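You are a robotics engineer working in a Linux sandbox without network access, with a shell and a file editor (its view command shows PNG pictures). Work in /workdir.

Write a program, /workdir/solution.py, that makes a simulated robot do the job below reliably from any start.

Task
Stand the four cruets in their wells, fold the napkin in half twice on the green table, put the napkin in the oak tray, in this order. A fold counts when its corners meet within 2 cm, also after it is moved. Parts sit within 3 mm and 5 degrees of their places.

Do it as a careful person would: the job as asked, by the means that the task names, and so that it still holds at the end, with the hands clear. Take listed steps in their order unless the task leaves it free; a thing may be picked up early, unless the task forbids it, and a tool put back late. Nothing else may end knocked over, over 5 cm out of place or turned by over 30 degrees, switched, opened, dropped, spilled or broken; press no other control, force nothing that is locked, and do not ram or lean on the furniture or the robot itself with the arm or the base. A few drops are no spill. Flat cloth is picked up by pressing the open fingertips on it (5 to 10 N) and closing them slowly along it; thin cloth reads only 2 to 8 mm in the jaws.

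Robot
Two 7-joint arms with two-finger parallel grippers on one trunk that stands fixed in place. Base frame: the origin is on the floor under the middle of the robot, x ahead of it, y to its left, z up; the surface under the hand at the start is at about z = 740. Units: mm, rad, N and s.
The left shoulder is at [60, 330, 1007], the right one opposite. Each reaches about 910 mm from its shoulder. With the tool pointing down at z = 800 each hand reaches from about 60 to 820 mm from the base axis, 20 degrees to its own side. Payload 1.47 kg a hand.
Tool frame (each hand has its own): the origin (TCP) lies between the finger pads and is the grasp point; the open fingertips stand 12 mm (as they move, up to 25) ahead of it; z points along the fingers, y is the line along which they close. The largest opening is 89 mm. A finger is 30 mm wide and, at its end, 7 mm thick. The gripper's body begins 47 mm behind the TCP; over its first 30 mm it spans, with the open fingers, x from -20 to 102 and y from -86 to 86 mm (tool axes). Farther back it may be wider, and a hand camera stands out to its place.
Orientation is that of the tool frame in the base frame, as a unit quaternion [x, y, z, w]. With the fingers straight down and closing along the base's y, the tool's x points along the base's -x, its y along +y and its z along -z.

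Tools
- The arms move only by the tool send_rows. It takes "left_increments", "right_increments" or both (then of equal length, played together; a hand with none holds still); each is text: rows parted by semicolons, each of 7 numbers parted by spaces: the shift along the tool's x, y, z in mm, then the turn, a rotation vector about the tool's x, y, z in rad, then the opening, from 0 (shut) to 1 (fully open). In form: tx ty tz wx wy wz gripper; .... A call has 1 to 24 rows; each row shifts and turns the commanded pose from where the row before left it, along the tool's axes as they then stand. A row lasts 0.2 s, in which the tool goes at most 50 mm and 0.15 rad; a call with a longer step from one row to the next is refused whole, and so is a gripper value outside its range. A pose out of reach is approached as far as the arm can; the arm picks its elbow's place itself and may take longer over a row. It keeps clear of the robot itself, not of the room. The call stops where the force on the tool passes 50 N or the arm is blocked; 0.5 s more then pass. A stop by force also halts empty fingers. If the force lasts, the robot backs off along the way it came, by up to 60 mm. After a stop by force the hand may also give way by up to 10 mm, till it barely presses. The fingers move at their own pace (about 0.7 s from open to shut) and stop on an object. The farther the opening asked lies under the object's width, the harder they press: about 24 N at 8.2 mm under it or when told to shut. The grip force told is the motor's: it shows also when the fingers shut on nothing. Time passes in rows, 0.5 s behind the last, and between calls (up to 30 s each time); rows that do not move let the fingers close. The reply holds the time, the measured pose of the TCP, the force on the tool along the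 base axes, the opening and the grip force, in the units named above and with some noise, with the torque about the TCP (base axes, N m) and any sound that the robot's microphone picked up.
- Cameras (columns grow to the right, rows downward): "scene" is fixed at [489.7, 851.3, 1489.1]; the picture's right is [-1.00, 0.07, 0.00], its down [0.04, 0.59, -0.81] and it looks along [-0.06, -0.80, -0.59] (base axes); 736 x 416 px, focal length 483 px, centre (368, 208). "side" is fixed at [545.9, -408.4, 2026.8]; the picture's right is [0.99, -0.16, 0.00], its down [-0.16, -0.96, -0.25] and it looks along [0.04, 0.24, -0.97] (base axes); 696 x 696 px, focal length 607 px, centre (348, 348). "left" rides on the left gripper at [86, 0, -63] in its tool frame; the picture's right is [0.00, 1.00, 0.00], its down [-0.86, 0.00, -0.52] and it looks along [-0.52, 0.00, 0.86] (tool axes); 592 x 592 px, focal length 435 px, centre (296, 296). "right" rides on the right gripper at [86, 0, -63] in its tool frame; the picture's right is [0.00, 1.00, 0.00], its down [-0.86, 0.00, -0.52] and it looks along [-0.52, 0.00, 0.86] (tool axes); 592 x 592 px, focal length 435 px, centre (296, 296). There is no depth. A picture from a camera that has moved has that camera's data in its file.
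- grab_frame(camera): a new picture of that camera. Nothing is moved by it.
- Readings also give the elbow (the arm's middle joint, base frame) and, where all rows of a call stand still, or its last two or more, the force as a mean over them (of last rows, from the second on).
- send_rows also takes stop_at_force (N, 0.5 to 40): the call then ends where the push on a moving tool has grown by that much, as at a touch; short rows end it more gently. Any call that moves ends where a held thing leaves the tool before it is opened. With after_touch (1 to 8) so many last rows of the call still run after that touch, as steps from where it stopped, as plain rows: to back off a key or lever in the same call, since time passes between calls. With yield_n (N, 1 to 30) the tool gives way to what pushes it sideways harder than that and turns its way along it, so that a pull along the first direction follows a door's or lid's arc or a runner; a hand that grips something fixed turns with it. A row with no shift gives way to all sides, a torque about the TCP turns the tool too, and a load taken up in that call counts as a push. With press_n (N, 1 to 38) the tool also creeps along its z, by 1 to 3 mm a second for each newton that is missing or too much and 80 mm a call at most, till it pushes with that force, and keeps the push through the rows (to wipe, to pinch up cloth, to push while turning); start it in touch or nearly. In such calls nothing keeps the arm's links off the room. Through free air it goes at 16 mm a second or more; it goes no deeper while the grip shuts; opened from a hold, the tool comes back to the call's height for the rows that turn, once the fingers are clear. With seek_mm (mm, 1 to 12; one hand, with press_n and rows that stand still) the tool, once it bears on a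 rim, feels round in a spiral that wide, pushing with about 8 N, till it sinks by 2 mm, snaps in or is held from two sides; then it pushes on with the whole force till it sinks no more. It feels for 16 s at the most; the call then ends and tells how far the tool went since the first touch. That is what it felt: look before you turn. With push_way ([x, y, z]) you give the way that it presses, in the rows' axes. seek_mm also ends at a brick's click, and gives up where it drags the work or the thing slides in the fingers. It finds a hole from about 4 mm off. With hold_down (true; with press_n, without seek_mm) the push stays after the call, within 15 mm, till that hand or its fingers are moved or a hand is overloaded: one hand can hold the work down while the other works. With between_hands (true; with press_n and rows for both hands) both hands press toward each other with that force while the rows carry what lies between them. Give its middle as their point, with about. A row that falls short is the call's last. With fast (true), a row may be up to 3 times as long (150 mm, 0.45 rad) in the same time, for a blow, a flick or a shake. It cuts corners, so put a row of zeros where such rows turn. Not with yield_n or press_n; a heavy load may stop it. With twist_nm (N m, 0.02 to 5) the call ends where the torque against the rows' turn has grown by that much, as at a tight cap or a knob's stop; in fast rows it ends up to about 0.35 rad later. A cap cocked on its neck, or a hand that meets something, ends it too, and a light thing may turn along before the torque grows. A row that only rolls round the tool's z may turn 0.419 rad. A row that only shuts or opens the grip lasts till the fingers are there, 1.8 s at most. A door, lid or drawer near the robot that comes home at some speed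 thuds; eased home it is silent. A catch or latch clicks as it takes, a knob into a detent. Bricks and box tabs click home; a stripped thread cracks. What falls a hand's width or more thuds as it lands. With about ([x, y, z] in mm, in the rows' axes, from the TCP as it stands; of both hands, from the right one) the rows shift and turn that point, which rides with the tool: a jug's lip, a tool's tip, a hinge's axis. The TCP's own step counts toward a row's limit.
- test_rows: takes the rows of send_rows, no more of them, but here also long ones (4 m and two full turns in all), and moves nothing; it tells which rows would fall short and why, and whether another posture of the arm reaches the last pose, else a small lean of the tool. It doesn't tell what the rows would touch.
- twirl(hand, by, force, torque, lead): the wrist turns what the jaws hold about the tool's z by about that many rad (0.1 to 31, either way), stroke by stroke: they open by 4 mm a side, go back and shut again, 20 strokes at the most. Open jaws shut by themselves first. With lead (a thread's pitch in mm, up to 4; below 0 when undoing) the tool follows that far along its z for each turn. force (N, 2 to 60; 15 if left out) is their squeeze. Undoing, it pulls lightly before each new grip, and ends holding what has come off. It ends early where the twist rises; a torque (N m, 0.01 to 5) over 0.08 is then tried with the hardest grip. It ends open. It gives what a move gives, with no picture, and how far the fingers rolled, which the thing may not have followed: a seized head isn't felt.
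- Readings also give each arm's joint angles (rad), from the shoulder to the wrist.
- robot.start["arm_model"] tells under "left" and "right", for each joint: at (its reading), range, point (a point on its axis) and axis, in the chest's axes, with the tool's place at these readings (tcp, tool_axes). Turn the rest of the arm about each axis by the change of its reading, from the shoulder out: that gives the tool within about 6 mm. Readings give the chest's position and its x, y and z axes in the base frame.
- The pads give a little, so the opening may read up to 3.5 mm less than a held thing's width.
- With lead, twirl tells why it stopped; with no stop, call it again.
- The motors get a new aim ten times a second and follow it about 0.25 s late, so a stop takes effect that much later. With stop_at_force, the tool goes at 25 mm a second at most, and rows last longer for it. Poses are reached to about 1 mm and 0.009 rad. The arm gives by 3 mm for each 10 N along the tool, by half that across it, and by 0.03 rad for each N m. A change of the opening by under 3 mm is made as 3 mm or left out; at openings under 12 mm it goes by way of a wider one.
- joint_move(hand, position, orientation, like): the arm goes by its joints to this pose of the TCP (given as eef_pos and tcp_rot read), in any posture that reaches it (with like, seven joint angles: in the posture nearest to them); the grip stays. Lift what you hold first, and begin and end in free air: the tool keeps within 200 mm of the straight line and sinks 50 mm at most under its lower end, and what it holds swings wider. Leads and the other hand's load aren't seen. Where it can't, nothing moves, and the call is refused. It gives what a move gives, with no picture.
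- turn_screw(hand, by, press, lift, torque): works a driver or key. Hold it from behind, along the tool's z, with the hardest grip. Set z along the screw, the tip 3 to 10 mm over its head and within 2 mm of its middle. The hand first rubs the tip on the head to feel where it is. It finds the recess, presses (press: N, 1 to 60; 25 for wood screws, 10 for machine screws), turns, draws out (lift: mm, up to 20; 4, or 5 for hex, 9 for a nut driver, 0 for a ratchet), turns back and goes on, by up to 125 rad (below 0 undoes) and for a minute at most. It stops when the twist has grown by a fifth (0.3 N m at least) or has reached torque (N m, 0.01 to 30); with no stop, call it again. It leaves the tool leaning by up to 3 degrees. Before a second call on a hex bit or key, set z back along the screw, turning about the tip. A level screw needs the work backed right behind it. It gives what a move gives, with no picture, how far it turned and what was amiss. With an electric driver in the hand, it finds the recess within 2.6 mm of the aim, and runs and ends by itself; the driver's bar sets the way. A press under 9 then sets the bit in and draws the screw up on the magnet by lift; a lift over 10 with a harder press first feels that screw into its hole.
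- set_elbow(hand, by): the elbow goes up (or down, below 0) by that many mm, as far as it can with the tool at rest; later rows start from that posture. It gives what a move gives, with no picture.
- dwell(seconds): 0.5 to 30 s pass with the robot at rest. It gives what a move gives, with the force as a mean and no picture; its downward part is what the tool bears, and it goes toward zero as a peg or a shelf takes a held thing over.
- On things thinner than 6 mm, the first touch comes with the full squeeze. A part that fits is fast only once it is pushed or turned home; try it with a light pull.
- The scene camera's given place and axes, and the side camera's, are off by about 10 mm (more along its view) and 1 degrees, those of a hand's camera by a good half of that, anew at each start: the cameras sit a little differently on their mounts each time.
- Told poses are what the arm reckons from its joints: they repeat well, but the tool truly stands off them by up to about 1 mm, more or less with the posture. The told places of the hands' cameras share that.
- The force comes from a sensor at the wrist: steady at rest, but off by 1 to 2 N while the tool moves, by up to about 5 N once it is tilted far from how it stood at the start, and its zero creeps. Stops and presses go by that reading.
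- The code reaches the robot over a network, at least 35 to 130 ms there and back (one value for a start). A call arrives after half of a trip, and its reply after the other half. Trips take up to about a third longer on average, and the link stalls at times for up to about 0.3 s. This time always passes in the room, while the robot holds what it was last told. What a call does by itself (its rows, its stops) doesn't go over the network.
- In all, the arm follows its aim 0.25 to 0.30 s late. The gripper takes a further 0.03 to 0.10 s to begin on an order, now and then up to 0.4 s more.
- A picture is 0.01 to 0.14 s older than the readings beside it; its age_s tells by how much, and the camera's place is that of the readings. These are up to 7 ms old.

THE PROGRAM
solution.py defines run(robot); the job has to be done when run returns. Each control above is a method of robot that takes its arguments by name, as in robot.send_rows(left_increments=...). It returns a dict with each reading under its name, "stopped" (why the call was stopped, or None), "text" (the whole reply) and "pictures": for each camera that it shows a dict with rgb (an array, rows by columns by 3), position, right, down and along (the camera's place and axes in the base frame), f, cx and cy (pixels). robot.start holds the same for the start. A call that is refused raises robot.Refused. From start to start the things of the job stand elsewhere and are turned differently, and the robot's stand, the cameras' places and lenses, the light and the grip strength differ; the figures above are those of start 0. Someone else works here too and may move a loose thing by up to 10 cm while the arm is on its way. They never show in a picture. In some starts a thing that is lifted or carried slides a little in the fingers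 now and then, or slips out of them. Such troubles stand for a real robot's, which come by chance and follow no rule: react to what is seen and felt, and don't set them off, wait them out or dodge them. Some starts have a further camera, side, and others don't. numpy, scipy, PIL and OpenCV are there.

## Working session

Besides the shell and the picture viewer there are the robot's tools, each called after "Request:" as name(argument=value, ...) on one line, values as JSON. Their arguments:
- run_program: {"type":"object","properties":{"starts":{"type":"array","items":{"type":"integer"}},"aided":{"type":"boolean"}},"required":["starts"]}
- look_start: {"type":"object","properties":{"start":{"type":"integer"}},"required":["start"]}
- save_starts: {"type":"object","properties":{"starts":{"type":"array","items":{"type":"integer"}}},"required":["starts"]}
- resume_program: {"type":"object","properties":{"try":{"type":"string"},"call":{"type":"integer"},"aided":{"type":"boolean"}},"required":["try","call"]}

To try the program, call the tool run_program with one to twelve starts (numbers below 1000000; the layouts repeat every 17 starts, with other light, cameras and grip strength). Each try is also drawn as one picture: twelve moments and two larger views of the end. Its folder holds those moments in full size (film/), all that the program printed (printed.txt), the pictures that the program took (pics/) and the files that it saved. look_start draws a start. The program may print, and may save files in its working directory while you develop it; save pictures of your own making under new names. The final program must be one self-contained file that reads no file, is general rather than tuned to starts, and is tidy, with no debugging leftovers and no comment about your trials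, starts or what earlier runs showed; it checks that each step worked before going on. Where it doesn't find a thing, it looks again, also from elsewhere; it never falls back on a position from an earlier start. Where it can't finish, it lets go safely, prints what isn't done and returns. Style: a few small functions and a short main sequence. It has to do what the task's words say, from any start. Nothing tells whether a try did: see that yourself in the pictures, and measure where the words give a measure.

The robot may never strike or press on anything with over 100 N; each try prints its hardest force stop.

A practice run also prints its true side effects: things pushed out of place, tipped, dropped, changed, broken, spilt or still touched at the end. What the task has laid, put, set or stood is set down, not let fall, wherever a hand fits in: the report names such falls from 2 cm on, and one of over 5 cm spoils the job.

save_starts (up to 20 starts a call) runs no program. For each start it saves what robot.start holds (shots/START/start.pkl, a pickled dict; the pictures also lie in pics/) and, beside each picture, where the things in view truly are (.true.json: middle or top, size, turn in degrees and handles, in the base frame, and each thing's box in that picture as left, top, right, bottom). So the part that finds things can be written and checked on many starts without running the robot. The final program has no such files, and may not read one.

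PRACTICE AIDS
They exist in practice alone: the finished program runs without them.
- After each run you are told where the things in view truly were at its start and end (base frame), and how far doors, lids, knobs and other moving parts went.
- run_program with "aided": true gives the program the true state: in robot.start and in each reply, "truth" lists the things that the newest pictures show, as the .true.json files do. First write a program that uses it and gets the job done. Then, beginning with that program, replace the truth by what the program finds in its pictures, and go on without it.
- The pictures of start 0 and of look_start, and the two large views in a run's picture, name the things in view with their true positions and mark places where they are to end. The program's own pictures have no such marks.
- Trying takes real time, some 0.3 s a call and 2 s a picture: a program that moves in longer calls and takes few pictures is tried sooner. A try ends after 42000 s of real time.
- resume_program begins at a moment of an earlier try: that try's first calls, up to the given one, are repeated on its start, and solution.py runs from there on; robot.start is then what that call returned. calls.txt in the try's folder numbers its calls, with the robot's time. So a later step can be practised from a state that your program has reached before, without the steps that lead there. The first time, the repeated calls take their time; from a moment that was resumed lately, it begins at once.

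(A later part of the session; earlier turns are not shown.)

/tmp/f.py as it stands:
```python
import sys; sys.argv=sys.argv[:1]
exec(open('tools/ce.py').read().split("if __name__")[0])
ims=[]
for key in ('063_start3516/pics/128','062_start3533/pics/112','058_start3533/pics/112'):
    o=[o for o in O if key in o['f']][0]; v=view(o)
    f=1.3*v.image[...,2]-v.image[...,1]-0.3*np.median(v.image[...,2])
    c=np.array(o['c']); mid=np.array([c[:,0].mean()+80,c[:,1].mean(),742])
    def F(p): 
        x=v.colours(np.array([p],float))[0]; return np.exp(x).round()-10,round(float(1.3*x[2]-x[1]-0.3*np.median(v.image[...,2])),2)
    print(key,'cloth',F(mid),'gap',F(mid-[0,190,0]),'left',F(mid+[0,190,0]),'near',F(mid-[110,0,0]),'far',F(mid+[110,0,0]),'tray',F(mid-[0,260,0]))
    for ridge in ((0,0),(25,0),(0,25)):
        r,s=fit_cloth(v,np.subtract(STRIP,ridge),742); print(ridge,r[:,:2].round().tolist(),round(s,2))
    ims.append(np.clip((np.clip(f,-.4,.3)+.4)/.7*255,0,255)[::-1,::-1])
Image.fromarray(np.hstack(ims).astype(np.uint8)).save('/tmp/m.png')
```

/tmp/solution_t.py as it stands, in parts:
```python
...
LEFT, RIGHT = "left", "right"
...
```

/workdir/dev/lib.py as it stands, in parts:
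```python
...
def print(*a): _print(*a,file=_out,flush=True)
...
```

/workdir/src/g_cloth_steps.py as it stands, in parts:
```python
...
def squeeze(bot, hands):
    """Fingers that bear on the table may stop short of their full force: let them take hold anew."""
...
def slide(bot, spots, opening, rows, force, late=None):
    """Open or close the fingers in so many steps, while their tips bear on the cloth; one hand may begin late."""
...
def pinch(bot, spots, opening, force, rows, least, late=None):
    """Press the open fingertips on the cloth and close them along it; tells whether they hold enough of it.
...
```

```bash
cd /workdir; cat tools/build.sh; wc -l src/*; cat src/g_cloth_steps.py
```

```text
#!/bin/bash
cd /workdir; cat src/*.py > solution.py; for f in "$@"; do cat dev/$f.py >> solution.py; done; python3 -m py_compile solution.py && wc -l solution.py
  221 src/a_core.py
   81 src/b_view.py
  117 src/c_tray.py
  151 src/d_cruet.py
   45 src/e_cloth.py
  384 src/f_cruet_steps.py
  264 src/g_cloth_steps.py
 1263 total


# ---------------------------------------------------------------- the napkin

WHOLE, STRIP, PACK = (NAPKIN, NAPKIN), (NAPKIN / 2, NAPKIN), (NAPKIN / 2, NAPKIN / 2)
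FOLDING_PLACE = np.array([570.0, 10.0])     # of the first crease: there both hands reach all of the strip


def find_napkin(bot, scene, size):
    """Look at the napkin from the robot's side, until it lies in the middle of the view."""
    guess = on_tray(scene.tray, 20, 360, TABLE) if scene.napkin is None else scene.napkin.mean(axis=0)
    guesses = [guess, guess + [0, 170, 0], guess - [0, 170, 0], guess + [120, 0, 0]]
    for _ in range(6):
        middle = guesses.pop(0)
        view = bot.look_from(RIGHT, at(middle - [130, 0, 0], 1120), 0)
        corners, share = spot_cloth(view, size, TABLE + 2)
        if corners is not None and norm((corners.mean(axis=0) - middle)[:2]) < 50:
            scene.napkin, scene.straight = corners, share
            return
        if corners is not None:
            guesses.insert(0, corners.mean(axis=0))
        if not guesses:
            break
    raise Failed("the napkin is not to be seen")


def squeeze(bot, hands):
    """Fingers that bear on the table may stop short of their full force: let them take hold anew."""
    for _ in range(4):
        anew = {hand: [(bot.pos(hand), bot.rot(hand), gap) for gap in (bot.gap(hand) + 5, 0, 0)]
                for hand in hands if bot.now[hand + "_grasp_force"] < 15}
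        if anew:
            bot.play(anew)


def thickness(bot, hand):
    """Of the cloth between the fingers, as it would read under their full force."""
    return bot.gap(hand) - (28 - bot.now[hand + "_grasp_force"]) / 50


def bear_on(bot, spots, opening, force):
    """Come down until the fingertips press on the cloth, at {hand: (point, rotation, ...)}."""
    for above in (40, 3):
        bot.line({hand: (point - rot.apply([0, 0, tip(opening)]) + UP * above, rot, opening)
                  for hand, (point, rot, *_) in spots.items()}, step=25)
    bot.grip(spots, [opening] * 3, press_n=force)


def slide(bot, spots, opening, rows, force, late=None):
    """Open or close the fingers in so many steps, while their tips bear on the cloth; one hand may begin late."""
    paths, wait = {}, 3 if late else 0
    for hand, (_, rot, drift) in spots.items():
        before = bot.asked[hand]
        gaps = np.interp(np.arange(1, rows + wait + 2) - wait * (hand == late), [0, rows], [before, opening])
        shifts = [drift * (before - gap) + rot.apply([0, 0, tip(before) - tip(gap)]) for gap in gaps]
        paths[hand] = [(bot.pos(hand) + shift + [0.1 * (-1) ** row, 0, 0], bot.rot(hand), gap)
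                       for row, (shift, gap) in enumerate(zip(shifts, gaps))]
    bot.play(paths, press_n=force)


def pinch(bot, spots, opening, force, rows, least, late=None):
    """Press the open fingertips on the cloth and close them along it; tells whether they hold enough of it.

    That is judged after a small lift, since friction on the table can hold the fingers apart. If they do not,
    they spread it out again. spots is {hand: (point, rotation, its drift for each mm that the fingers close)},
    least is {hand: thickness}."""
    bear_on(bot, spots, opening, force)
    slide(bot, spots, 0, rows, force, late)
    squeeze(bot, spots)
    bot.play({hand: [(bot.pos(hand) + UP * 18, bot.rot(hand), 0)] * 5 for hand in spots})
    if all(least[hand] <= thickness(bot, hand) < 6 for hand in spots):
        return True
    bot.line({hand: (bot.pos(hand) - UP * 17, None, None) for hand in spots}, step=6)
    bot.grip(spots, [0, 0], press_n=8)
    slide(bot, spots, 70, 3, 8)
    release(bot, spots, UP * 40, 70)
    return False


def release(bot, hands, away, opening=24):
    """Open the fingers, draw them off the cloth and lift them."""
    for _ in range(2):
        if not bot.line({hand: (bot.pos(hand) + UP * 3, None, opening) for hand in hands}):
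            break
    bot.line({hand: (bot.pos(hand) + away, None, opening) for hand in hands}, step=30)
    upright = {hand: down(heading_of(bot.rot(hand).apply([-1, 0, 0]))) for hand in hands}
    bot.line({hand: (at(bot.pos(hand), ALOFT), upright[hand], OPEN) for hand in hands})


def lay(bot, ends, rots, heading, lean):
    """Lift the cloth by its middle line so that it hangs doubled, draw it down on the table and let go."""
    paths = {hand: [] for hand in ends}
    for t in np.linspace(0, 1, 13):
        ahead, height = (np.interp(t, [0, 0.4, 0.92, 1], way) for way in ([-235, -135, -14, 0], [162, 140, 15, 10]))
        trailing = Rot.from_rotvec(unit(heading + 90) * np.radians(lean * max(0, t - 0.3) / 0.7))
        for hand, end in ends.items():
            rot = trailing * rots[hand]
            paths[hand].append((end + unit(heading) * ahead + UP * height - rot.apply([0, 0, 25]), rot, 0))
    bot.line({hand: (bot.pos(hand) + UP * 158, None, None) for hand in ends}, step=30)
    bot.line({hand: (path[0][0] + UP * 14, path[0][1], None) for hand, path in paths.items()}, step=30)
    bot.play(paths)
    release(bot, ends, UP * 60 + unit(heading) * 35)


def is_neat(scene, size):
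    """Where the corners do not meet, the outline is crooked or not the size of the folded napkin."""
    sides = excess(scene.napkin, size)
    return scene.straight > 0.75 and abs(sides).max() < 20 and abs(sides.mean(axis=0)).max() < 12


def span(bot, right, left, inside):
    """Bring the hands over the two ends of a line across the napkin; gives their spots on it."""
    spots = {hand: (at(end - unit(heading_of(outward)) * inside, TABLE + 1), down(heading_of(outward)), 0)
             for hand, end, outward in ((RIGHT, right, right - left), (LEFT, left, left - right))}
    for hand, (point, rot, _) in spots.items():
        bot.swing(hand, at(point, ALOFT), rot)
    return spots


def smooth(bot, right, left, by):
    """Bear on both ends of a line across the napkin, and stroke outward by that much in all."""
    stroke = unit(heading_of(left - right)) * by / 2
    bear_on(bot, span(bot, right, left, 55), 24, 5)
    bot.line({hand: (bot.pos(hand) + stroke * SIDE[hand], None, None) for hand in SIDE}, step=3, press_n=5)
    release(bot, SIDE, UP * 40)


def flatten(bot, scene, size):
    """Look at the napkin, and smooth its shorter diagonal for as long as ridges make it crooked or too small."""
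    find_napkin(bot, scene, size)
    for _ in range(5):
        if is_neat(scene, size) and excess(scene.napkin, size).mean(axis=0).min() > (-13 if size == WHOLE else -9):
            return
        if scene.straight < 0.4:
            raise Failed("the napkin is too rumpled to be smoothed")
        right, left = min(scene.napkin[[0, 2]], scene.napkin[[3, 1]], key=lambda ends: norm(ends[1] - ends[0]))
        smooth(bot, right, left, np.clip(norm(size) + 4 - norm(left - right), 8, 50))
        find_napkin(bot, scene, size)


def lay_strip(bot, scene):
    """Take the napkin at both ends of its middle line and lay it down as a strip."""
    far_right, far_left, near_left, near_right = scene.napkin
    spots = span(bot, (far_right + near_right) / 2, (far_left + near_left) / 2, 24)
    if not pinch(bot, spots, 46, 6, 10, {LEFT: 1.0, RIGHT: 1.0}):
        return False
    crease = at(np.maximum(FOLDING_PLACE, scene.tray[:2] + [30, 330]), TABLE)
    ends = {hand: crease + [0, 145 * SIDE[hand], 0] for hand in SIDE}
    lay(bot, ends, {LEFT: down(90), RIGHT: down(-90)}, 0, 25)
    scene.napkin = np.array([crease - [65, 0, 0]] * 4)
    return True


def fold_once(bot, scene):
    for _ in range(4):
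        flatten(bot, scene, WHOLE)
        if lay_strip(bot, scene):
            flatten(bot, scene, STRIP)
            if is_neat(scene, STRIP):
                return
            raise Failed("the corners of the first fold do not meet")
    raise Failed("the fingers get no hold of the napkin")


def lay_pack(bot, scene):
    """Take the strip across its middle and lay it down doubled.

    The fingertips lean and bear with their outer corners, so that they gather the lower layer too. The hand at
    the crease closes first, or else the upper layer would swing toward the open edge and roll the crease."""
    far_right, far_left, near_left, near_right = scene.napkin
    yaw = heading_of(far_left + near_left - far_right - near_right) - 90
    middle, half = scene.napkin.mean(axis=0), np.mean(lengths(scene.napkin)[1::2]) / 2
    far = middle + unit(yaw) * (half - 18) + unit(yaw + 90) * 1.4 + UP * 1.8
    near = middle - unit(yaw) * (half - 22) - unit(yaw + 90) * 1.5 + UP * 2.5
    spots = {LEFT: (far, down(yaw + 180, 10, yaw + 180), 0), RIGHT: (near, down(yaw, 14, yaw), 0)}
    bot.swing(LEFT, far + [30, 200, 190], down(yaw + 180), -180)
    bot.swing(RIGHT, near + UP * 130, down(yaw), -35)
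    bot.go(LEFT, far + UP * 130)
    held = pinch(bot, spots, 48, 10, 1, {LEFT: 2.2, RIGHT: 2.75}, late=RIGHT)
    if held:
        crease = np.array([FOLDING_PLACE[0] - 65, middle[1] - 40, TABLE])
        ends = {hand: crease + [(norm(far - near) / 2 + 1) * SIDE[hand], 0, 0] for hand in SIDE}
        lay(bot, ends, {LEFT: down(180, 10, 180), RIGHT: down(0, 14, 0)}, -90, 15)
        scene.napkin = np.array([crease + [0, 70, 0]] * 4)
    bot.go(LEFT, bot.pos(LEFT) + [0, 350, 30])
    return held


def take_pack(bot, scene):
    """The right hand takes the folded napkin by its last crease, and lifts that a little."""
    for _ in range(4):
        far_right, _, _, near_right = scene.napkin
        inward = unit(heading_of(far_right - near_right) + 90)
        point, rot = at((far_right + near_right) / 2 + inward * 5, TABLE + 4), down(heading_of(inward) + 90)
        bot.swing(RIGHT, at(point, ALOFT), rot, 120)
        if pinch(bot, {RIGHT: (point, rot, inward / 2)}, 50, 12, 10, {RIGHT: 2.55}):
            bot.go(RIGHT, at(bot.pos(RIGHT) - inward * 10, TABLE + 50), step=20)
            return
        find_napkin(bot, scene, PACK)
    raise Failed("the fingers get no hold of the folded napkin")


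def restore_strip(bot, scene):
    """A grip that missed leaves a ridge in the upper layer, which the outline does not show: stroke the open edge."""
    find_napkin(bot, scene, STRIP)
    smooth(bot, *(0.8 * scene.napkin[[3, 2]] + 0.2 * scene.napkin[[0, 1]]), 40)
    flatten(bot, scene, STRIP)


def fold_again(bot, scene):
    for _ in range(8):
        if lay_pack(bot, scene):
            find_napkin(bot, scene, PACK)
            if is_neat(scene, PACK):
                return
            raise Failed("the corners of the second fold do not meet")
        restore_strip(bot, scene)
    raise Failed("the fingers do not get hold of both layers of the napkin")


def put_in_tray(bot, scene):
    """Draw the folded napkin over the rim and into the compartment."""
    find_tray(bot, scene)
    take_pack(bot, scene)
    for left, z in ((190, 90), (60, 90), (-65, 50)):
        bot.go(RIGHT, on_tray(scene.tray, COMPARTMENT_AHEAD + 2, left, TABLE + z), down(scene.tray[2] - 180), step=20)
    onward = unit(scene.tray[2] - 90)
    bot.go(RIGHT, bot.pos(RIGHT) + onward * 10, None, 30, step=5)
    bot.go(RIGHT, bot.pos(RIGHT) + onward * 15 + UP * 40, step=10)
    bot.go(RIGHT, on_tray(scene.tray, 20, 100, ALOFT), None, OPEN, step=30)
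    view = bot.look_from(RIGHT, on_tray(scene.tray, 70, 100, 1080), -90, PARK[RIGHT][2])
    scene.napkin, scene.straight = spot_cloth(view, PACK, FLOOR + 4)
    middle = on_tray(scene.tray, COMPARTMENT_AHEAD, 0, FLOOR)
    if scene.napkin is None or norm(scene.napkin.mean(axis=0) - middle) > 35:
        raise Failed("the napkin does not lie in the compartment")
    if not is_neat(scene, PACK):
        raise Failed("the corners of the napkin have come apart on the way into the tray")


# ---------------------------------------------------------------- the job

STEPS = ((stand_cruets, "stand the cruets in their wells"), (fold_once, "fold the napkin in half"),
         (fold_again, "fold it in half again"), (put_in_tray, "put it in the tray"))


def let_go(bot):
    """Set down what the hands may hold, and lift them clear."""
    for hand in SIDE:
        if bot.asked[hand] == 0 and bot.gap(hand) > 1:
            bot.go(hand, at(bot.pos(hand), TABLE + 35), stop_at_force=5)
        bot.grip([hand], [min(OPEN, bot.gap(hand) + 20)])
        bot.go(hand, at(bot.pos(hand), max(ALOFT, bot.pos(hand)[2])))


def run(robot):
    bot, scene = Bot(robot), Scene()
    for index, (step, _) in enumerate(STEPS):
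        try:
            step(bot, scene)
        except (Failed, robot.Refused) as trouble:
            let_go(bot)
            print(f"Stopped: {trouble}. Not done: {'; '.join(name for _, name in STEPS[index:])}.")
            return
    print("The cruets stand in their wells and the folded napkin lies in the tray.")
```

```bash
cd /workdir; cat dev/e52.py; cat src/a_core.py
```

```text
# ways to finish the grip on the pack, without a second grip
def _pk(bot):
    r=bot.robot.grab_frame(camera='right')
    t=[t for t in r['truth'] if t['name']=='napkin']
    if not t: return None
    c=np.array(t[0]['own_corners'])[:,:2]; return [[round(x) for x in d] for d in (c[2]-c[1],c[1]-c[0],c[3]-c[0])]
def _gf(bot): return [bot.gap(RIGHT),bot.now['right_grasp_force']]
def _d():
    c=np.array(K['napkin']['own_corners'])[:,:2]; return [[round(x) for x in d] for d in (c[2]-c[1],c[1]-c[0],c[3]-c[0])]
VS=['none','two','up']
def _run(robot):
    k=startno(); H=RIGHT
    bot,scene=Bot(robot),Scene(); measure_tray(bot,scene)
    try:
        fold_once(bot,scene); fold_again(bot,scene); home=scene.napkin.mean(axis=0)
        for i in range(12):
            v=VS[(i+k)%len(VS)]
            far_right, _, _, near_right = scene.napkin
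            inward = unit(heading_of(far_right - near_right) + 90)
            point, rot = at((far_right + near_right) / 2 + inward * 5, TABLE + 4), down(heading_of(inward) + 90)
            out=dict(v=v,i=i,s0=_d()); bot.swing(H, at(point, ALOFT), rot, 120)
            spots={H:(point,rot,inward/2)}
            bear_on(bot,spots,50,12)
            if v=='none': slide(bot,spots,0,10,12)
            else: slide(bot,spots,12,8,12)
            out.update(g1=_gf(bot)); p,r,g=bot.pos(H),bot.rot(H),bot.gap(H)
            if v=='two': slide(bot,spots,0,1,4)
            if v=='up': bot.play({H:[(p+UP*2,r,x) for x in (12,12,0,0)]})
            out.update(g2=_gf(bot))
            bot.play({H: [(bot.pos(H) + UP * 18, bot.rot(H), 0)] * 5}); out.update(g3=_gf(bot),s2=_pk(bot))
            bot.go(H, at(bot.pos(H) - inward * 10, TABLE + 50), step=20); p=bot.pos(H)
            bot.go(H, [home[0],p[1]-5,TABLE+90], down(180), step=20)
            bot.go(H, [home[0],p[1]-45,TABLE+42], step=10); out.update(s3=_pk(bot),g4=_gf(bot))
            print('GRIP',json.dumps(out))
            bot.go(H, bot.pos(H) - [0,10,0], None, 30, step=5)
            bot.go(H, bot.pos(H) + [0,-10,40], step=10)
            q=at(bot.pos(H)+[0,115,0],TABLE+3)
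            bear_on(bot,{H:(q,down(180),0)},24,4)
            bot.line({H:(bot.pos(H)+[0,np.clip(home[1]-q[1]+12,5,90),0],None,None)},step=5,press_n=4)
            release(bot,[H],UP*40); scene.napkin=np.array([home]*4)
            find_napkin(bot, scene, PACK)
    except Failed as e: print('Stopped',e)
"""Stand four cruets in their wells, fold the napkin in half twice and lay it in the tray."""
from copy import copy
from dataclasses import dataclass, field, replace

import cv2
import numpy as np
from scipy.optimize import least_squares
from scipy.spatial.transform import Rotation as Rot

LEFT, RIGHT = "left", "right"
SIDE = {LEFT: 1, RIGHT: -1}
OTHER = {LEFT: RIGHT, RIGHT: LEFT}
SHOULDER = {LEFT: np.array([60.0, 330.0]), RIGHT: np.array([60.0, -330.0])}
REACH = 685.0           # from the shoulder, with the fingers pointing down
OPEN = 88.9
TABLE = 740.0
ALOFT = TABLE + 175     # at this height a hand and its load clear all that stands on the table
PARK = {LEFT: ((380, 560, 1020), 90, 0), RIGHT: ((500, -230, 1080), -90, 90)}      # place, yaw, tuck
UP = np.array([0.0, 0.0, 1.0])
norm = np.linalg.norm

TRAY_SIZE = 320.0, 240.0
RIM, FLOOR = TABLE + 24, TABLE + 8      # top of the tray; floor of its wells and of its compartment
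WELLS_AHEAD = 120.0                     # of the tray's middle
COMPARTMENT_AHEAD = -36.0
NAPKIN = 340.0


@dataclass(frozen=True)
class Cruet:
    name: str
    colour: str
    radius: float
    shoulder: float     # height up to which it has that radius
    top: float          # radius of its cap or cork
    height: float
    well: float         # place of its well in the row

    @property
    def shaker(self):
        return self.name.endswith("shaker")


CRUETS = (Cruet("salt shaker", "white", 14.0, 58.0, 10.0, 62.0, 97.0),
          Cruet("pepper shaker", "black", 17.0, 62.0, 13.0, 66.0, 42.0),
          Cruet("vinegar cruet", "red", 20.5, 49.5, 9.1, 90.5, -19.0),
          Cruet("oil cruet", "yellow", 24.0, 49.5, 9.1, 90.5, -87.0))


@dataclass
class Scene:
    """What has been seen of the things of the job."""
    tray: np.ndarray = None                         # x, y, yaw
    feet: dict = field(default_factory=dict)        # of the cruets that wait their turn
    left_at: dict = field(default_factory=dict)     # where a hand last had to do with each cruet
    taken: tuple = None                             # position and rotation of the hand that took the last one
    table: object = None                            # a view of the table between the arms
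    napkin: np.ndarray = None                       # corners of its outline
    straight: float = 0.0                           # share of that outline that runs straight from corner to corner


class Failed(Exception):
    """A step could not be finished."""


# ---------------------------------------------------------------- geometry (mm, degrees)

def unit(heading):
    return np.array([np.cos(np.radians(heading)), np.sin(np.radians(heading)), 0.0])


def heading_of(vector):
    return np.degrees(np.arctan2(vector[1], vector[0]))


def wrap(angle):
    return (angle + 180) % 360 - 180


def at(point, z):
    return np.array([point[0], point[1], z], float)


def down(yaw, lean=0.0, toward=0.0):
    """Fingers down, the camera on the side opposite to yaw, the tips leaning toward a heading."""
    tilt = Rot.from_rotvec(unit(toward - 90) * np.radians(lean))
    return tilt * Rot.from_euler("z", yaw, degrees=True) * Rot.from_quat([0, 1, 0, 0])


def tip(gap):
    """How far the fingertips stand ahead of the TCP at an opening."""
    return np.sqrt(55 ** 2 - (gap / 2 - 9) ** 2) - 30


# ---------------------------------------------------------------- motion

class Bot:
    """The robot with its newest readings; moves are given as poses in the base frame."""

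    def __init__(self, robot):
        self.robot = robot
        self.now = dict(robot.start)
        self.asked = {hand: min(OPEN, self.gap(hand)) for hand in SIDE}
        self.mount = {hand: np.zeros(6) for hand in SIDE}

    def pos(self, hand):
        return np.array(self.now[hand + "_eef_pos"], float)

    def rot(self, hand):
        return Rot.from_quat(self.now[hand + "_tcp_rot"])

    def gap(self, hand):
        return self.now[hand + "_finger_gap"]

    def call(self, tool, **args):
        reply = getattr(self.robot, tool)(**args)
        self.now.update(reply)
        return reply.get("stopped")

    def look(self, hand):
        self.call("grab_frame", camera=hand)
        return View(self.now["pictures"][hand], self.mount[hand])

    def play(self, paths, **options):
        """Run {hand: [(position, rotation, opening), ...]}; gives why it was stopped, or None."""
        last = {hand: (self.pos(hand), self.rot(hand)) for hand in paths}
        for first in range(0, len(next(iter(paths.values()))), 24):
            args = {}
            for hand, path in paths.items():
                rows = []
                for pos, rot, gap in path[first:first + 24]:
                    back = last[hand][1].inv()
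                    row = [*back.apply(pos - last[hand][0]), *(back * rot).as_rotvec(), min(1, gap / OPEN)]
                    rows.append(" ".join(f"{value:.4f}" for value in row))
                    last[hand], self.asked[hand] = (pos, rot), gap
                args[hand + "_increments"] = ";".join(rows)
            stopped = self.call("send_rows", **args, **options)
            if stopped:
                return stopped
        return None

    def line(self, goals, step=35.0, **options):
        """Go straight to {hand: (position, rotation, opening)}; None leaves a part as it is."""
        legs, rows = {}, 1
        for hand, (pos, rot, gap) in goals.items():
            shift = np.zeros(3) if pos is None else pos - self.pos(hand)
            turn = np.zeros(3) if rot is None else (rot * self.rot(hand).inv()).as_rotvec()
            legs[hand] = shift, turn, self.asked[hand] if gap is None else gap
            rows = max(rows, int(np.ceil(max(norm(shift) / step, norm(turn) / 0.13))))
        return self.play({hand: [(self.pos(hand) + shift * t, Rot.from_rotvec(turn * t) * self.rot(hand), gap)
                                 for t in np.arange(1, rows + 1) / rows]
                          for hand, (shift, turn, gap) in legs.items()}, **options)

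    def go(self, hand, pos=None, rot=None, gap=None, **options):
        return self.line({hand: (pos, rot, gap)}, **options)

    def grip(self, hands, gaps, **options):
        return self.play({hand: [(self.pos(hand), self.rot(hand), gap) for gap in gaps] for hand in hands}, **options)

    def arm(self, hand, joints):
        """The TCP, the tool's axes and the elbow at these joint angles."""
        model = self.robot.start["arm_model"][hand]
        turn, shift, points = np.eye(3), np.array(self.robot.start["chest position"], float), []
        for point, axis, angle in zip(model["point"], model["axis"], np.subtract(joints, model["at"])):
            points.append(turn @ point + shift)
            turn = turn @ cv2.Rodrigues(np.multiply(axis, angle / norm(axis)))[0]
            shift = points[-1] - turn @ point
        return turn @ model["tcp"] + shift, turn @ np.transpose(model["tool_axes"]), points[3]

    def posture(self, hand, pos, rot, tuck):
        """Joint angles for a pose, with the elbow tucked in by that much toward the other arm."""
        bearing = heading_of(pos[:2] - SHOULDER[hand])
        inward = unit(bearing - 90 * SIDE[hand])[:2]
        roll = wrap(SIDE[hand] * (heading_of(rot.apply([1, 0, 0])) - bearing))
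        swivel = tuck / 150
        usual = np.array([np.radians(-SIDE[hand] * bearing) + swivel, 0.5, -swivel, 1.8, 0, 1, np.radians(roll)])

        def misfit(joints):
            tcp, axes, elbow = self.arm(hand, joints)
            return np.r_[tcp - pos, 300 * cv2.Rodrigues(rot.as_matrix() @ axes.T)[0].ravel(),
                         0.05 * ((elbow[:2] - SHOULDER[hand]) @ inward - tuck), joints - usual]
        lowest = np.where((np.arange(7) == 1) & (tuck != 0), 0.05, -np.inf)
        joints = least_squares(misfit, usual, bounds=(lowest, np.inf), max_nfev=40).x
        return np.radians(wrap(np.degrees(joints)))

    def legs(self, hand, pos, rot, tuck):
        """Poses and postures on the way to a pose: the joints turn evenly, unless the tool would dip or stray."""
        postures = np.array(self.now[hand + "_joint angles"]), self.posture(hand, pos, rot, tuck)
        count, legs = int(np.abs(postures[1] - postures[0])[:6].max() / 0.5) + 2, []
        for point, like in zip(np.linspace(self.pos(hand), pos, count)[1:-1], np.linspace(*postures, count)[1:-1]):
            tcp, axes, _ = self.arm(hand, like)
            safe = tcp[2] > ALOFT + 20 and norm((tcp - point)[:2]) < 110
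            legs.append((tcp, Rot.from_matrix(axes), like) if safe else (point, down(heading_of(-axes[:, 0])), like))
        return legs + [(pos, rot, postures[1])]

    def swing(self, hand, pos, rot, tuck=0.0):
        """Go by the joints, above all that stands on the table. Where a load slips out, it ends and tells so."""
        if self.pos(hand)[2] < ALOFT - 15:
            self.go(hand, at(self.pos(hand), ALOFT))
        for point, turned, like in self.legs(hand, np.array(pos, float), rot, tuck):
            try:
                stopped = self.call("joint_move", hand=hand, position=point.tolist(),
                                    orientation=turned.as_quat().tolist(), like=like.tolist())
            except self.robot.Refused:
                stopped = self.go(hand, point, turned)
            if stopped and "left the tool" not in stopped:
                raise Failed(f"the {hand} arm met something on its way")
            if stopped:
                return stopped
        return None

    def park(self, hand):
        """Get this hand out of the other one's way."""
        pos, yaw, tuck = PARK[hand]
        if SIDE[hand] * (self.pos(hand)[1] - pos[1]) < -10 or self.pos(hand)[2] < ALOFT - 15:
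            self.swing(hand, pos, down(yaw), tuck)

    def look_from(self, hand, pos, yaw, tuck=0.0):
        self.park(OTHER[hand])
        self.swing(hand, pos, down(yaw), tuck)
        return self.look(hand)
```

```bash
cd /workdir; cat tools/grip.py; python3 - <<'E'
import json,glob
for f in sorted(glob.glob('runs/100_*/printed.txt')):
    for l in open(f):
        if l.startswith('GRIP'):
            o=json.loads(l[5:])
            if o['v'] in('none',):
                print(f.split('/')[1][-4:],o['i'],o['v'],o['g1'],o['g3'],o['g4'],o['s0'],o['s3'])
E
```

```text
import glob,json,sys,numpy as np
R=[]
for n in sys.argv[1:]:
  for f in sorted(glob.glob(f'/workdir/runs/{n}_*/log.txt')):
    for l in open(f):
        if l.startswith('GRIP'): r=json.loads(l[5:]); r['k']=f.split('start')[1][:4]; R.append(r)
        if l.startswith(('Stopped','Traceback')): print(f,l)
N=np.linalg.norm
for v in sorted({r['v'] for r in R}):
    A=[r for r in R if r['v']==v and N(r['s0'][0])<7]
    print('==',v,len(A),'of',sum(r['v']==v for r in R),'force after lift',np.sort([r['g3'][1] for r in A])[:12].tolist(),'gaps',np.percentile([r['g3'][0] for r in A],[0,10,50,90,100]).round(1).tolist())
    for r in A:
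        if not r['s3'] or N(r['s3'][0])>6 or r['g4'][1]<4 or r['g4'][0]<2.7 or r['g3'][0]>5: print(' ',r['k'],r['i'],*[r[s][0] if r.get(s) else None for s in('s0','s2','s3')],'g',r['g1'],r['g2'],r['g3'],r['g4'])
```

```bash
cd /workdir; python3 - <<'E'
import json,glob
import numpy as np
for f in sorted(glob.glob('runs/100_*/log.txt')):
    for l in open(f):
        if l.startswith('GRIP'):
            o=json.loads(l[5:])
            if o['v'] in('none',):
                g,F=o['g3']
                print(f.split('/')[1][-4:],o['i'],o['g1'],o['g3'],round(g-(28-F)/50,2),o['g4'],o['s0'][0],o['s3'][0] if o['s3'] else None)
E
```

```text
3516 0 [8.1, 14.1] [4.4, 5.6] 3.95 [4.4, 5.9] [-2, -1] [-2, -1]
3516 3 [5.9, 11.6] [3.7, 21.0] 3.56 [3.7, 20.2] [-1, -1] [-3, 0]
3516 6 [3.7, 20.6] [3.3, 20.9] 3.16 [3.3, 21.3] [-2, -2] [-3, 0]
3516 9 [3.7, 21.8] [3.3, 20.9] 3.16 [3.3, 21.3] [-1, -3] [-2, 0]
3521 1 [7.6, 15.2] [3.9, 21.1] 3.76 [3.9, 21.2] [0, 0] [1, 2]
3521 4 [4.4, 14.1] [3.9, 12.6] 3.59 [3.9, 12.1] [-1, 0] [-1, 0]
3521 7 [7.1, 11.7] [4.4, 5.9] 3.96 [4.4, 6.3] [-1, -1] [-2, -1]
3521 10 [6.9, 8.2] [2.8, 21.0] 2.66 [2.8, 21.1] [-6, -12] [-8, -16]
3523 2 [4.1, 21.7] [3.5, 21.9] 3.38 [3.5, 21.6] [-2, 3] [-2, 5]
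3523 5 [3.5, 22.0] [3.2, 22.1] 3.08 [3.2, 22.1] [-1, 2] [-3, -10]
3523 8 [12.4, 19.9] [12.4, 19.9] 12.24 [12.4, 20.0] [-4, -13] [-4, -14]
3523 11 [12.4, 20.8] [12.4, 21.3] 12.27 [12.4, 21.4] [-5, -13] [-5, -14]
3525 0 [4.7, 7.8] [4.7, 7.8] 4.3 [4.7, 8.1] [-2, -2] [-2, -1]
3525 3 [7.5, 14.0] [4.7, 5.3] 4.25 [4.7, 4.9] [-1, -1] [-1, -1]
3525 6 [4.7, 8.7] [3.6, 5.8] 3.16 [3.9, 5.5] [-1, -3] [-2, -6]
3525 9 [11.7, 28.2] [11.7, 27.6] 11.69 [11.7, 28.0] [-9, -21] [-10, -21]
3527 1 [4.0, 21.0] [3.6, 20.9] 3.46 [3.6, 20.7] [-1, -2] [-2, -1]
3527 4 [4.0, 20.9] [3.6, 20.4] 3.45 [3.6, 21.0] [-1, -2] [-1, -1]
3527 7 [7.9, 10.1] [5.0, 3.7] 4.51 [5.0, 3.2] [-1, -2] [-1, -2]
3527 10 [6.8, 17.9] [4.0, 20.9] 3.86 [4.0, 20.8] [-1, -2] [-1, -1]
3528 0 [4.4, 9.6] [4.4, 9.0] 4.02 [4.4, 8.7] [0, 1] [0, 1]
3528 3 [3.7, 28.1] [3.1, 28.1] 3.1 [3.1, 28.1] [-2, -2] [-2, 0]
3528 6 [3.1, 28.1] [2.7, 28.3] 2.71 [2.7, 27.7] [-1, -3] [-2, -1]
3528 9 [11.9, 25.6] [11.9, 26.0] 11.86 [11.9, 26.2] [-2, -10] [-3, -15]
3530 1 [8.1, 13.3] [4.8, 4.2] 4.32 [4.8, 4.5] [-2, 0] [-1, 0]
3530 4 [3.6, 27.7] [3.1, 27.1] 3.08 [3.1, 27.8] [-1, -1] [-1, 0]
3530 7 [10.9, 26.4] [10.9, 26.8] 10.88 [10.9, 27.0] [-5, -10] [-5, -18]
3530 10 [12.3, 25.0] [12.3, 25.5] 12.25 [12.3, 25.1] [-13, -23] [-15, -28]
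3533 1 [7.3, 17.2] [4.3, 9.2] 3.92 [4.3, 9.4] [-3, -1] [-2, 0]
3533 4 [5.0, 7.8] [3.6, 3.4] 3.11 [3.6, 4.2] [-1, -2] [-2, -12]
3533 7 [2.6, 13.4] [2.6, 13.2] 2.3 [2.6, 13.1] [-4, -17] [-5, -19]
3533 10 [6.3, 12.0] [3.3, 2.8] 2.8 [3.3, 3.4] [-4, -20] [-4, -18]
3538 2 [3.5, 28.5] [3.3, 28.2] 3.3 [3.3, 27.7] [-1, -1] [-3, 1]
3538 5 [5.9, 9.0] [2.9, 27.8] 2.9 [2.9, 28.1] [-1, -2] [-2, -1]
3538 8 [2.9, 27.8] [2.4, 27.8] 2.4 [2.4, 27.9] [-3, -13] [-4, -19]
3538 11 [11.2, 25.2] [9.7, 21.6] 9.57 [9.7, 21.2] [-3, -18] [-5, -16]
3540 0 [3.8, 20.9] [3.5, 21.0] 3.36 [3.5, 21.0] [-3, 1] [-3, 2]
3540 3 [7.0, 8.0] [3.2, 20.5] 3.05 [3.2, 21.3] [-1, 0] [-2, 3]
3540 6 [2.9, 21.5] [2.9, 20.9] 2.76 [2.9, 21.3] [-5, -13] [-5, -17]
3540 9 [2.9, 21.2] [2.9, 20.6] 2.75 [2.9, 20.6] [-6, -17] [-4, -16]
3544 2 [3.4, 28.5] [3.0, 27.7] 2.99 [3.0, 27.7] [-1, -1] [-3, 1]
3544 5 [2.3, 28.2] [2.3, 28.2] 2.3 [2.3, 27.9] [-2, -9] [-4, -16]
3544 8 [6.5, 7.9] [2.7, 28.1] 2.7 [2.7, 27.7] [-4, -16] [-8, -25]
3544 11 [11.8, 24.6] [8.4, 24.9] 8.34 [8.4, 25.0] [-8, -20] [-8, -18]
3545 1 [7.2, 16.8] [4.4, 9.0] 4.02 [4.4, 9.0] [-2, -2] [-3, -1]
3545 4 [4.4, 16.9] [3.2, 27.8] 3.2 [3.2, 28.1] [-4, -3] [-7, -5]
3545 7 [12.0, 24.9] [12.0, 25.8] 11.96 [12.0, 24.8] [-10, -18] [-18, -29]
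3545 10 [7.2, 7.1] [2.0, 28.3] 2.01 [2.0, 28.1] [-23, -35] [-25, -42]
```

```bash
cd /workdir; cp -r src src_bak_100; python3 - <<'E'
p='src/g_cloth_steps.py'
s=open(p).read()
s=s.replace("def pinch(bot, spots, opening, force, rows, least, late=None):","def pinch(bot, spots, opening, force, rows, least, late=None, firm=True):")
s=s.replace("""    slide(bot, spots, 0, rows, force, late)
    squeeze(bot, spots)
""","""    slide(bot, spots, 0, rows, force, late)
    if firm:
        squeeze(bot, spots)
""")
s=s.replace('''    """The right hand takes the folded napkin by its last crease, and lifts that a little."""''','''    """The right hand takes the folded napkin by its last crease, and lifts that a little.

    A light grip is enough for this, and taking hold anew would pull the upper layer askew."""''')
s=s.replace("50, 12, 10, {RIGHT: 2.55}):","50, 12, 10, {RIGHT: 2.55}, firm=False):")
open(p,'w').write(s)
E
diff src_bak_100/g_cloth_steps.py src/g_cloth_steps.py; cat src/e_cloth.py; ls dev | head -80; cat dev/log.py
```

```text
61c61
< def pinch(bot, spots, opening, force, rows, least, late=None):
---
> def pinch(bot, spots, opening, force, rows, least, late=None, firm=True):
69c69,70
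<     squeeze(bot, spots)
---
>     if firm:
>         squeeze(bot, spots)
190c191,193
<     """The right hand takes the folded napkin by its last crease, and lifts that a little."""
---
>     """The right hand takes the folded napkin by its last crease, and lifts that a little.
> 
>     A light grip is enough for this, and taking hold anew would pull the upper layer askew."""
196c199
<         if pinch(bot, {RIGHT: (point, rot, inward / 2)}, 50, 12, 10, {RIGHT: 2.55}):
---
>         if pinch(bot, {RIGHT: (point, rot, inward / 2)}, 50, 12, 10, {RIGHT: 2.55}, firm=False):


def cloth_outline(corners, z):
    """Points along the sides of a four-cornered piece of cloth, and their normals."""
    corners = np.c_[np.reshape(corners, (4, 2)), np.full(4, z)]
    sides = np.roll(corners, -1, axis=0) - corners
    points = corners[:, None] + sides[:, None] * np.linspace(0.04, 0.96, 30)[:, None]
    return points.reshape(-1, 3), np.repeat(np.cross(sides, UP) / norm(sides, axis=1, keepdims=True), 30, axis=0)


def lengths(corners):
    """Of the far, left, near and right side."""
    return norm(np.roll(corners, -1, axis=0) - corners, axis=1)


def excess(corners, size):
    """By how much each side is longer than that of flat cloth of this size; opposite sides share a column."""
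    return lengths(corners).reshape(2, 2) - size[::-1] + 2


def fit_cloth(view, size, z):
    """Corners (far right, far left, near left, near right) of blue cloth of about this size, or None;
    and the share of the straight lines between them that its edges follow."""
    def blue(colours):
        return 1.3 * colours[..., 2] - colours[..., 1]
    usual = np.median(blue(view.image))
    score, (*middle, yaw) = spot_rectangle(view, lambda colours: np.clip(blue(colours) - usual, -0.05, 0.45),
                                           size, z, np.arange(-45, 45, 3))
    if score < 0.13:
        return None, 0.0
    guess = [middle + (unit(yaw) * size[0] * ahead + unit(yaw + 90) * size[1] * left)[:2] / 2
             for ahead, left in ((1, -1), (1, 1), (-1, 1), (-1, -1))]
    corners, share = fit([view], lambda _, values: cloth_outline(values, z), np.ravel(guess), 12.0, (14, 8, 4, 3))
    return np.c_[corners.reshape(4, 2), np.full(4, z)], share


def spot_cloth(view, size, z):
    """The best outline of cloth that lies flat, or else is shortened by a ridge along or across it."""
    best = -np.inf, None, 0.0
    for ridge in ((0, 0), (25, 0), (0, 25)):
        corners, share = fit_cloth(view, np.subtract(size, ridge), z)
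        merit = -np.inf if corners is None else share - excess(corners, size).max() / 200 - sum(ridge) / 800
        if merit > best[0]:
            best = merit, corners, share
    return best[1:]
base.py
c1.py
clear.py
e1.py
e10.py
e11.py
e12.py
e13.py
e14.py
e15.py
e16.py
e17.py
e18.py
e19.py
e2.py
e20.py
e21.py
e22.py
e23.py
e24.py
e25.py
e26.py
e27.py
e28.py
e29.py
e3.py
e30.py
e31.py
e32.py
e33.py
e34.py
e35.py
e36.py
e37.py
e38.py
e39.py
e4.py
e40.py
e41.py
e42.py
e43.py
e44.py
e45.py
e46.py
e47.py
e48.py
e49.py
e5.py
e50.py
e51.py
e52.py
e53.py
e6.py
e7.py
e8.py
e9.py
kin.py
lib.py
lib45.py
log.py
old_relay.txt
old_spread.txt
t_bad.py
t_cal.py
t_col.py
t_det.py
t_det2.py
t_el.py
t_end.py
t_fall.py
t_fall2.py
t_gap.py
t_hand.py
t_hold.py
t_in.py
t_in2.py
t_left.py
t_miss.py
t_nap.py
t_nap0.py


# ======== dev
import time, os, json, sys, traceback
_out=open('log.txt','w'); _print=print
def print(*a): _print(*a,file=_out,flush=True)
np.set_printoptions(precision=1,suppress=True,linewidth=200)
_calls=[0]; _T0=time.time(); _truth=[None]; META=[]; K={}; _B=[None]; _stack=[]; _minel=[0]
def startno(): return int(os.getcwd().split('start')[-1].split('_')[0])
_call=Bot.call
def _logged(self,tool,**args):
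    _B[0]=self
    try: st=_call(self,tool,**args)
    except Exception as e:
        _calls[0]+=1; print('  #',_calls[0],'REFUSED',tool,str(e)[:200]); raise
    _calls[0]+=1; r=self.now
    if tool=='grab_frame':
        h=args['camera']; _truth[0]=r.get('truth')
        for t in _truth[0] or []:
            if 'centre' in t: K[t['name']]=t
        META.append(dict(call=_calls[0],hand=h,tag='/'.join(_stack),pos=r[h+'_eef_pos'],rot=r[h+'_tcp_rot'],gap=self.gap(h),truth=_truth[0],mount=self.mount[h].tolist())); json.dump(META,open('meta.json','w'))
    else:
        ex=[l[:110] for l in r['text'].split('\n') if not l.startswith(('left_','right_','chest','time_s','head pan')) and 'joints allow' not in l and 'stops so far' not in l and 'hardest press' not in l and not('as much as was asked' in l and _stack[-1] in('sink','set_down','put_fallen:sal','put_fallen:pep','put_fallen:vin','put_fallen:oil'))]
        if ex: print('  #',_calls[0],r.get('time_s'),_stack[-1:],ex,'ST=%s'%str(st)[:60] if st else '')
        _print(_calls[0],r['time_s'],_stack[-1:],tool,*['%s %s F %s gap %s %s el %s q %s'%(h[0],r[h+'_eef_pos'],r[h+'_force'],r[h+'_finger_gap'],r[h+'_grasp_force'],[int(x) for x in r[h+'_elbow']],[round(x,1) for x in r[h+'_joint angles']]) for h in SIDE if h+'_increments' in args or args.get('hand')==h],file=_all,flush=True)
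    return st
_all=open('all.txt','w')
Bot.call=_logged
def _nap():
    t=K.get('napkin')
    if not t: return ''
    c=np.array(t['own_corners']); d=lambda i,j:norm(c[i]-c[j])
    return 'TRUE pairs %.0f %.0f all %.0f top %.0f %s'%(d(0,3),d(1,2),max(d(i,j) for i in range(4) for j in range(4)),t['top_z'],c[:,:2].astype(int).tolist())
def _cr(c):
    t=K.get(c.name); return None if t is None else (np.array(t['centre'])-UP*c.height/2).round(1),t and t['tilt']
def _watch(name,report=None):
    if name not in globals(): return
    f=globals()[name]
    def g(*a,**k):
        _stack.append(name+''.join(':'+x.name[:3] for x in a if isinstance(x,Cruet)) if name not in('sink','set_down') else name)
        try: r=f(*a,**k)
        finally: _stack.pop()
        if report:
            try: print('%d t%.0f'%(_calls[0],_B[0].now['time_s']),name,*report(r,*a))
            except Exception as e: print('report',name,repr(e))
        return r
    globals()[name]=g
def _tray(s): return s.tray.round(1), K.get('oak tray') and (s.tray-np.r_[K['oak tray']['centre'][:2],K['oak tray']['yaw']+90]).round(1)
_watch('find_tray',lambda r,b,s:_tray(s)); _watch('measure_tray',lambda r,b,s:(*_tray(s),b.mount[RIGHT]))
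_watch('survey_cruets',lambda r,b,s:(b.mount[LEFT],*[(c.name[:3],(s.feet[c]-(_cr(c)[0] if c.name in K else 0))[:2].round(1).tolist()) for c in s.feet]))
_watch('approach',lambda r,b,s,c,h:(c.name[:3],h,r,s.feet.get(c),*_cr(c)))
_watch('take',lambda r,b,s,c,h:(c.name[:3],h,r,b.gap(h),None if r is None else (foot_held(b,h,r)-_cr(c)[0])[:2]))
_watch('set_down',lambda r,b,s,c,h,*a:(s.feet.get(c),))
_watch('secure',lambda r,b,h,c,hold:(r,) if r else (r,b.gap(h),b.now[h+'_grasp_force'],b.pos(h),*_cr(c)))
_watch('sink',lambda r,b,w,l,f:(r,'hold',l,'z %.1f'%(foot_held(b,RIGHT,l)[2]-FLOOR),'xy',(foot_held(b,RIGHT,l)-w)[:2],'el',b.now['right_elbow']))
_watch('insert',lambda r,b,s,c,h:(c.name[:3],r,*(((_cr(c)[0]-well_of(np.r_[K['oak tray']['centre'][:2],K['oak tray']['yaw']+90],c)),_cr(c)[1]) if c.name in K else ())))
_watch('stands_in',lambda r,v,c,w:(c.name[:3],r))
_watch('spot_cloth',lambda r,v,s,z:(None,) if r[0] is None else (r[0][:,:2].round().astype(int).tolist(),lengths(r[0]).round(),'%.2f'%r[1],_nap()))
_watch('squeeze',lambda r,b,sp,*a:[(h[0],b.gap(h),b.now[h+'_grasp_force']) for h in sp]); _watch('is_neat',lambda r,*a:(r,))
_watch('spot_fallen',lambda r,v,c,p:(c.name[:3],None if r[0] is None else r,*_cr(c))); _watch('take_fallen',lambda r,b,c,h,p,ro:(h,r,b.gap(h),b.now[h+'_joint angles'])); _watch('put_fallen',lambda r,b,c,h,p,ro:(h,r,p))
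for _n in('seen_in_well','look_around','carry','seat','find_cruet','lay','find_napkin','stand_cruets','fold_once','fold_again','put_in_tray','let_go','pinch','release','bear_on','lay_strip','lay_pack','take_pack'): _watch(_n)
_watch('smooth',lambda *a:('SM',))
STEPS=tuple((globals()[f.__name__],n) for f,n in STEPS)
_run=run
def run(robot):
    try: _run(robot)
    except Exception: print(traceback.format_exc())
    print('END real %.0f'%(time.time()-_T0),'t',_B[0].now['time_s'],_nap())
```

```bash
cd /workdir; head -30 dev/e53.py; ls runs | tail -3; python3 - <<'E'
import glob,re,numpy as np
R=[]
for f in sorted(glob.glob('runs/0[6-9]*_*/log.txt')):
    L=open(f).read().split('\n')
    if not any('The cruets stand' in l for l in L): continue
    sp=[l for l in L if ' spot_cloth ' in l]
    if len(sp)<2: continue
    def share(l):
        m=re.search(r'\] (\d\.\d\d)',l); return float(m.group(1)) if m else None
    end=[l for l in L if l.startswith('END')]
    m=re.search(r'all (\d+)',end[0]) if end else None
    R.append((share(sp[-1]),share(sp[-2]),m.group(1) if m else None,f.split('/')[1]))
R=[r for r in R if r[0] is not None]
print(len(R)); 
for r in sorted(R)[:14]: print(r)
E
```

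```text
# one hand strokes the top ply of the pack
import pickle
def _st(bot,scene,tag):
    find_napkin(bot,scene,PACK); c=np.array(K['napkin']['own_corners'])[:,:2]
    print('ST',tag,[[round(x) for x in d] for d in (c[2]-c[1],c[1]-c[0],c[3]-c[0])],c[0],K['napkin']['top_z'],'straight %.2f'%scene.straight)
def _comb(bot,scene,across,start,by,turn,F):
    fr,fl,nl,nr=scene.napkin
    u=unit(heading_of(fl+nl-fr-nr)); p=at(nr+(fr-nr)*across+u*start,TABLE+3); rot=down(heading_of(u)+180)
    bot.swing(RIGHT,at(p,ALOFT),rot,60)
    bear_on(bot,{RIGHT:(p,rot,0)},24,F)
    bot.line({RIGHT:(bot.pos(RIGHT)+unit(heading_of(u)+turn)*by,None,None)},step=3,press_n=F)
    release(bot,[RIGHT],UP*40)
def _run(robot):
    if 'arm_model' not in robot.start:
        robot.start['arm_model']=pickle.load(open(sorted(__import__('glob').glob('/workdir/shots/*/start.pkl'))[0],'rb'))['arm_model']
    bot,scene=Bot(robot),Scene(); scene.tray=np.array([460,-330,0.]); scene.napkin=np.array([[500,-30,742.]]*4)
    _st(bot,scene,'start')
    for i in range(3):
        _comb(bot,scene,0.22,100,25,0,4); _st(bot,scene,'near')
    _comb(bot,scene,0.78,100,25,0,4); _st(bot,scene,'far')
100_start3540
100_start3544
100_start3545
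7
(0.78, 0.93, '46', '094_start3705')
(0.9, 0.97, '7', '094_start3550')
(0.94, 0.93, '5', '094_start3543')
(0.94, 0.97, '5', '074_start3637')
(0.95, 0.97, '5', '094_start3304')
(0.96, 0.93, '8', '094_start3551')
(0.97, 0.95, '4', '094_start3541')
```

```bash
cd /workdir; tools/build.sh; cp solution.py solution_v10.py; cat tools/nap.py; ls runs | cut -d_ -f1 | uniq -c | tail -28 | tr '\n' ' '; ls runs/093_start3706/pics | tail -4
```

```text
1266 solution.py
# montage of the napkin looks of unaided tries, rectified to the table
import sys, json, glob, os, numpy as np, cv2
sys.path.insert(0,'/workdir')
from PIL import Image, ImageDraw
from solution_v8 import View, TABLE
rows=[]
for d in sys.argv[1:]:
    row=[]
    for f in sorted(glob.glob(f'/workdir/runs/{d}/pics/*_right.png')):
        j=json.load(open(f[:-4]+'.json'))
        if abs(j['position'][2]-1183)<6 and j['along'][0]<-0.4 or abs(j['position'][2]-1183)<6 and abs(j['along'][1])<0.05:
            j['rgb']=np.array(Image.open(f).convert('RGB')); v=View(j,np.zeros(6))
            X,Y=np.meshgrid(np.arange(360,660,1.4),np.arange(-220,240,1.4),indexing='ij')
            p=v.pixels(np.stack([X,Y,X*0+TABLE+2],-1)).astype(np.float32)
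            t=Image.fromarray(cv2.remap(j['rgb'],p,None,cv2.INTER_LINEAR)); ImageDraw.Draw(t).text((3,3),d[-4:]+' '+os.path.basename(f)[:3],fill=(255,255,0)); row.append(t)
    rows.append(row[1:])
w,h=rows[0][0].size; C=5; n=sum((len(r)+C-1)//C for r in rows)
im=Image.new('RGB',(w*C,h*n)); y=0
for r in rows:
    for i,t in enumerate(r): im.paste(t,(w*(i%C),h*(y+i//C)))
    y+=(len(r)+C-1)//C
im.save('/tmp/nap.png')
     12 073       1 074       1 075       1 076       1 077       1 078      12 079      12 080       2 081      12 082       1 083      12 084      12 085      12 086      12 087      12 088      12 089      12 090      12 091      12 092      12 093       6 094       1 095       1 096      12 097       1 098       1 099      12 100 317_right.json
317_right.png
336_right.json
336_right.png
```

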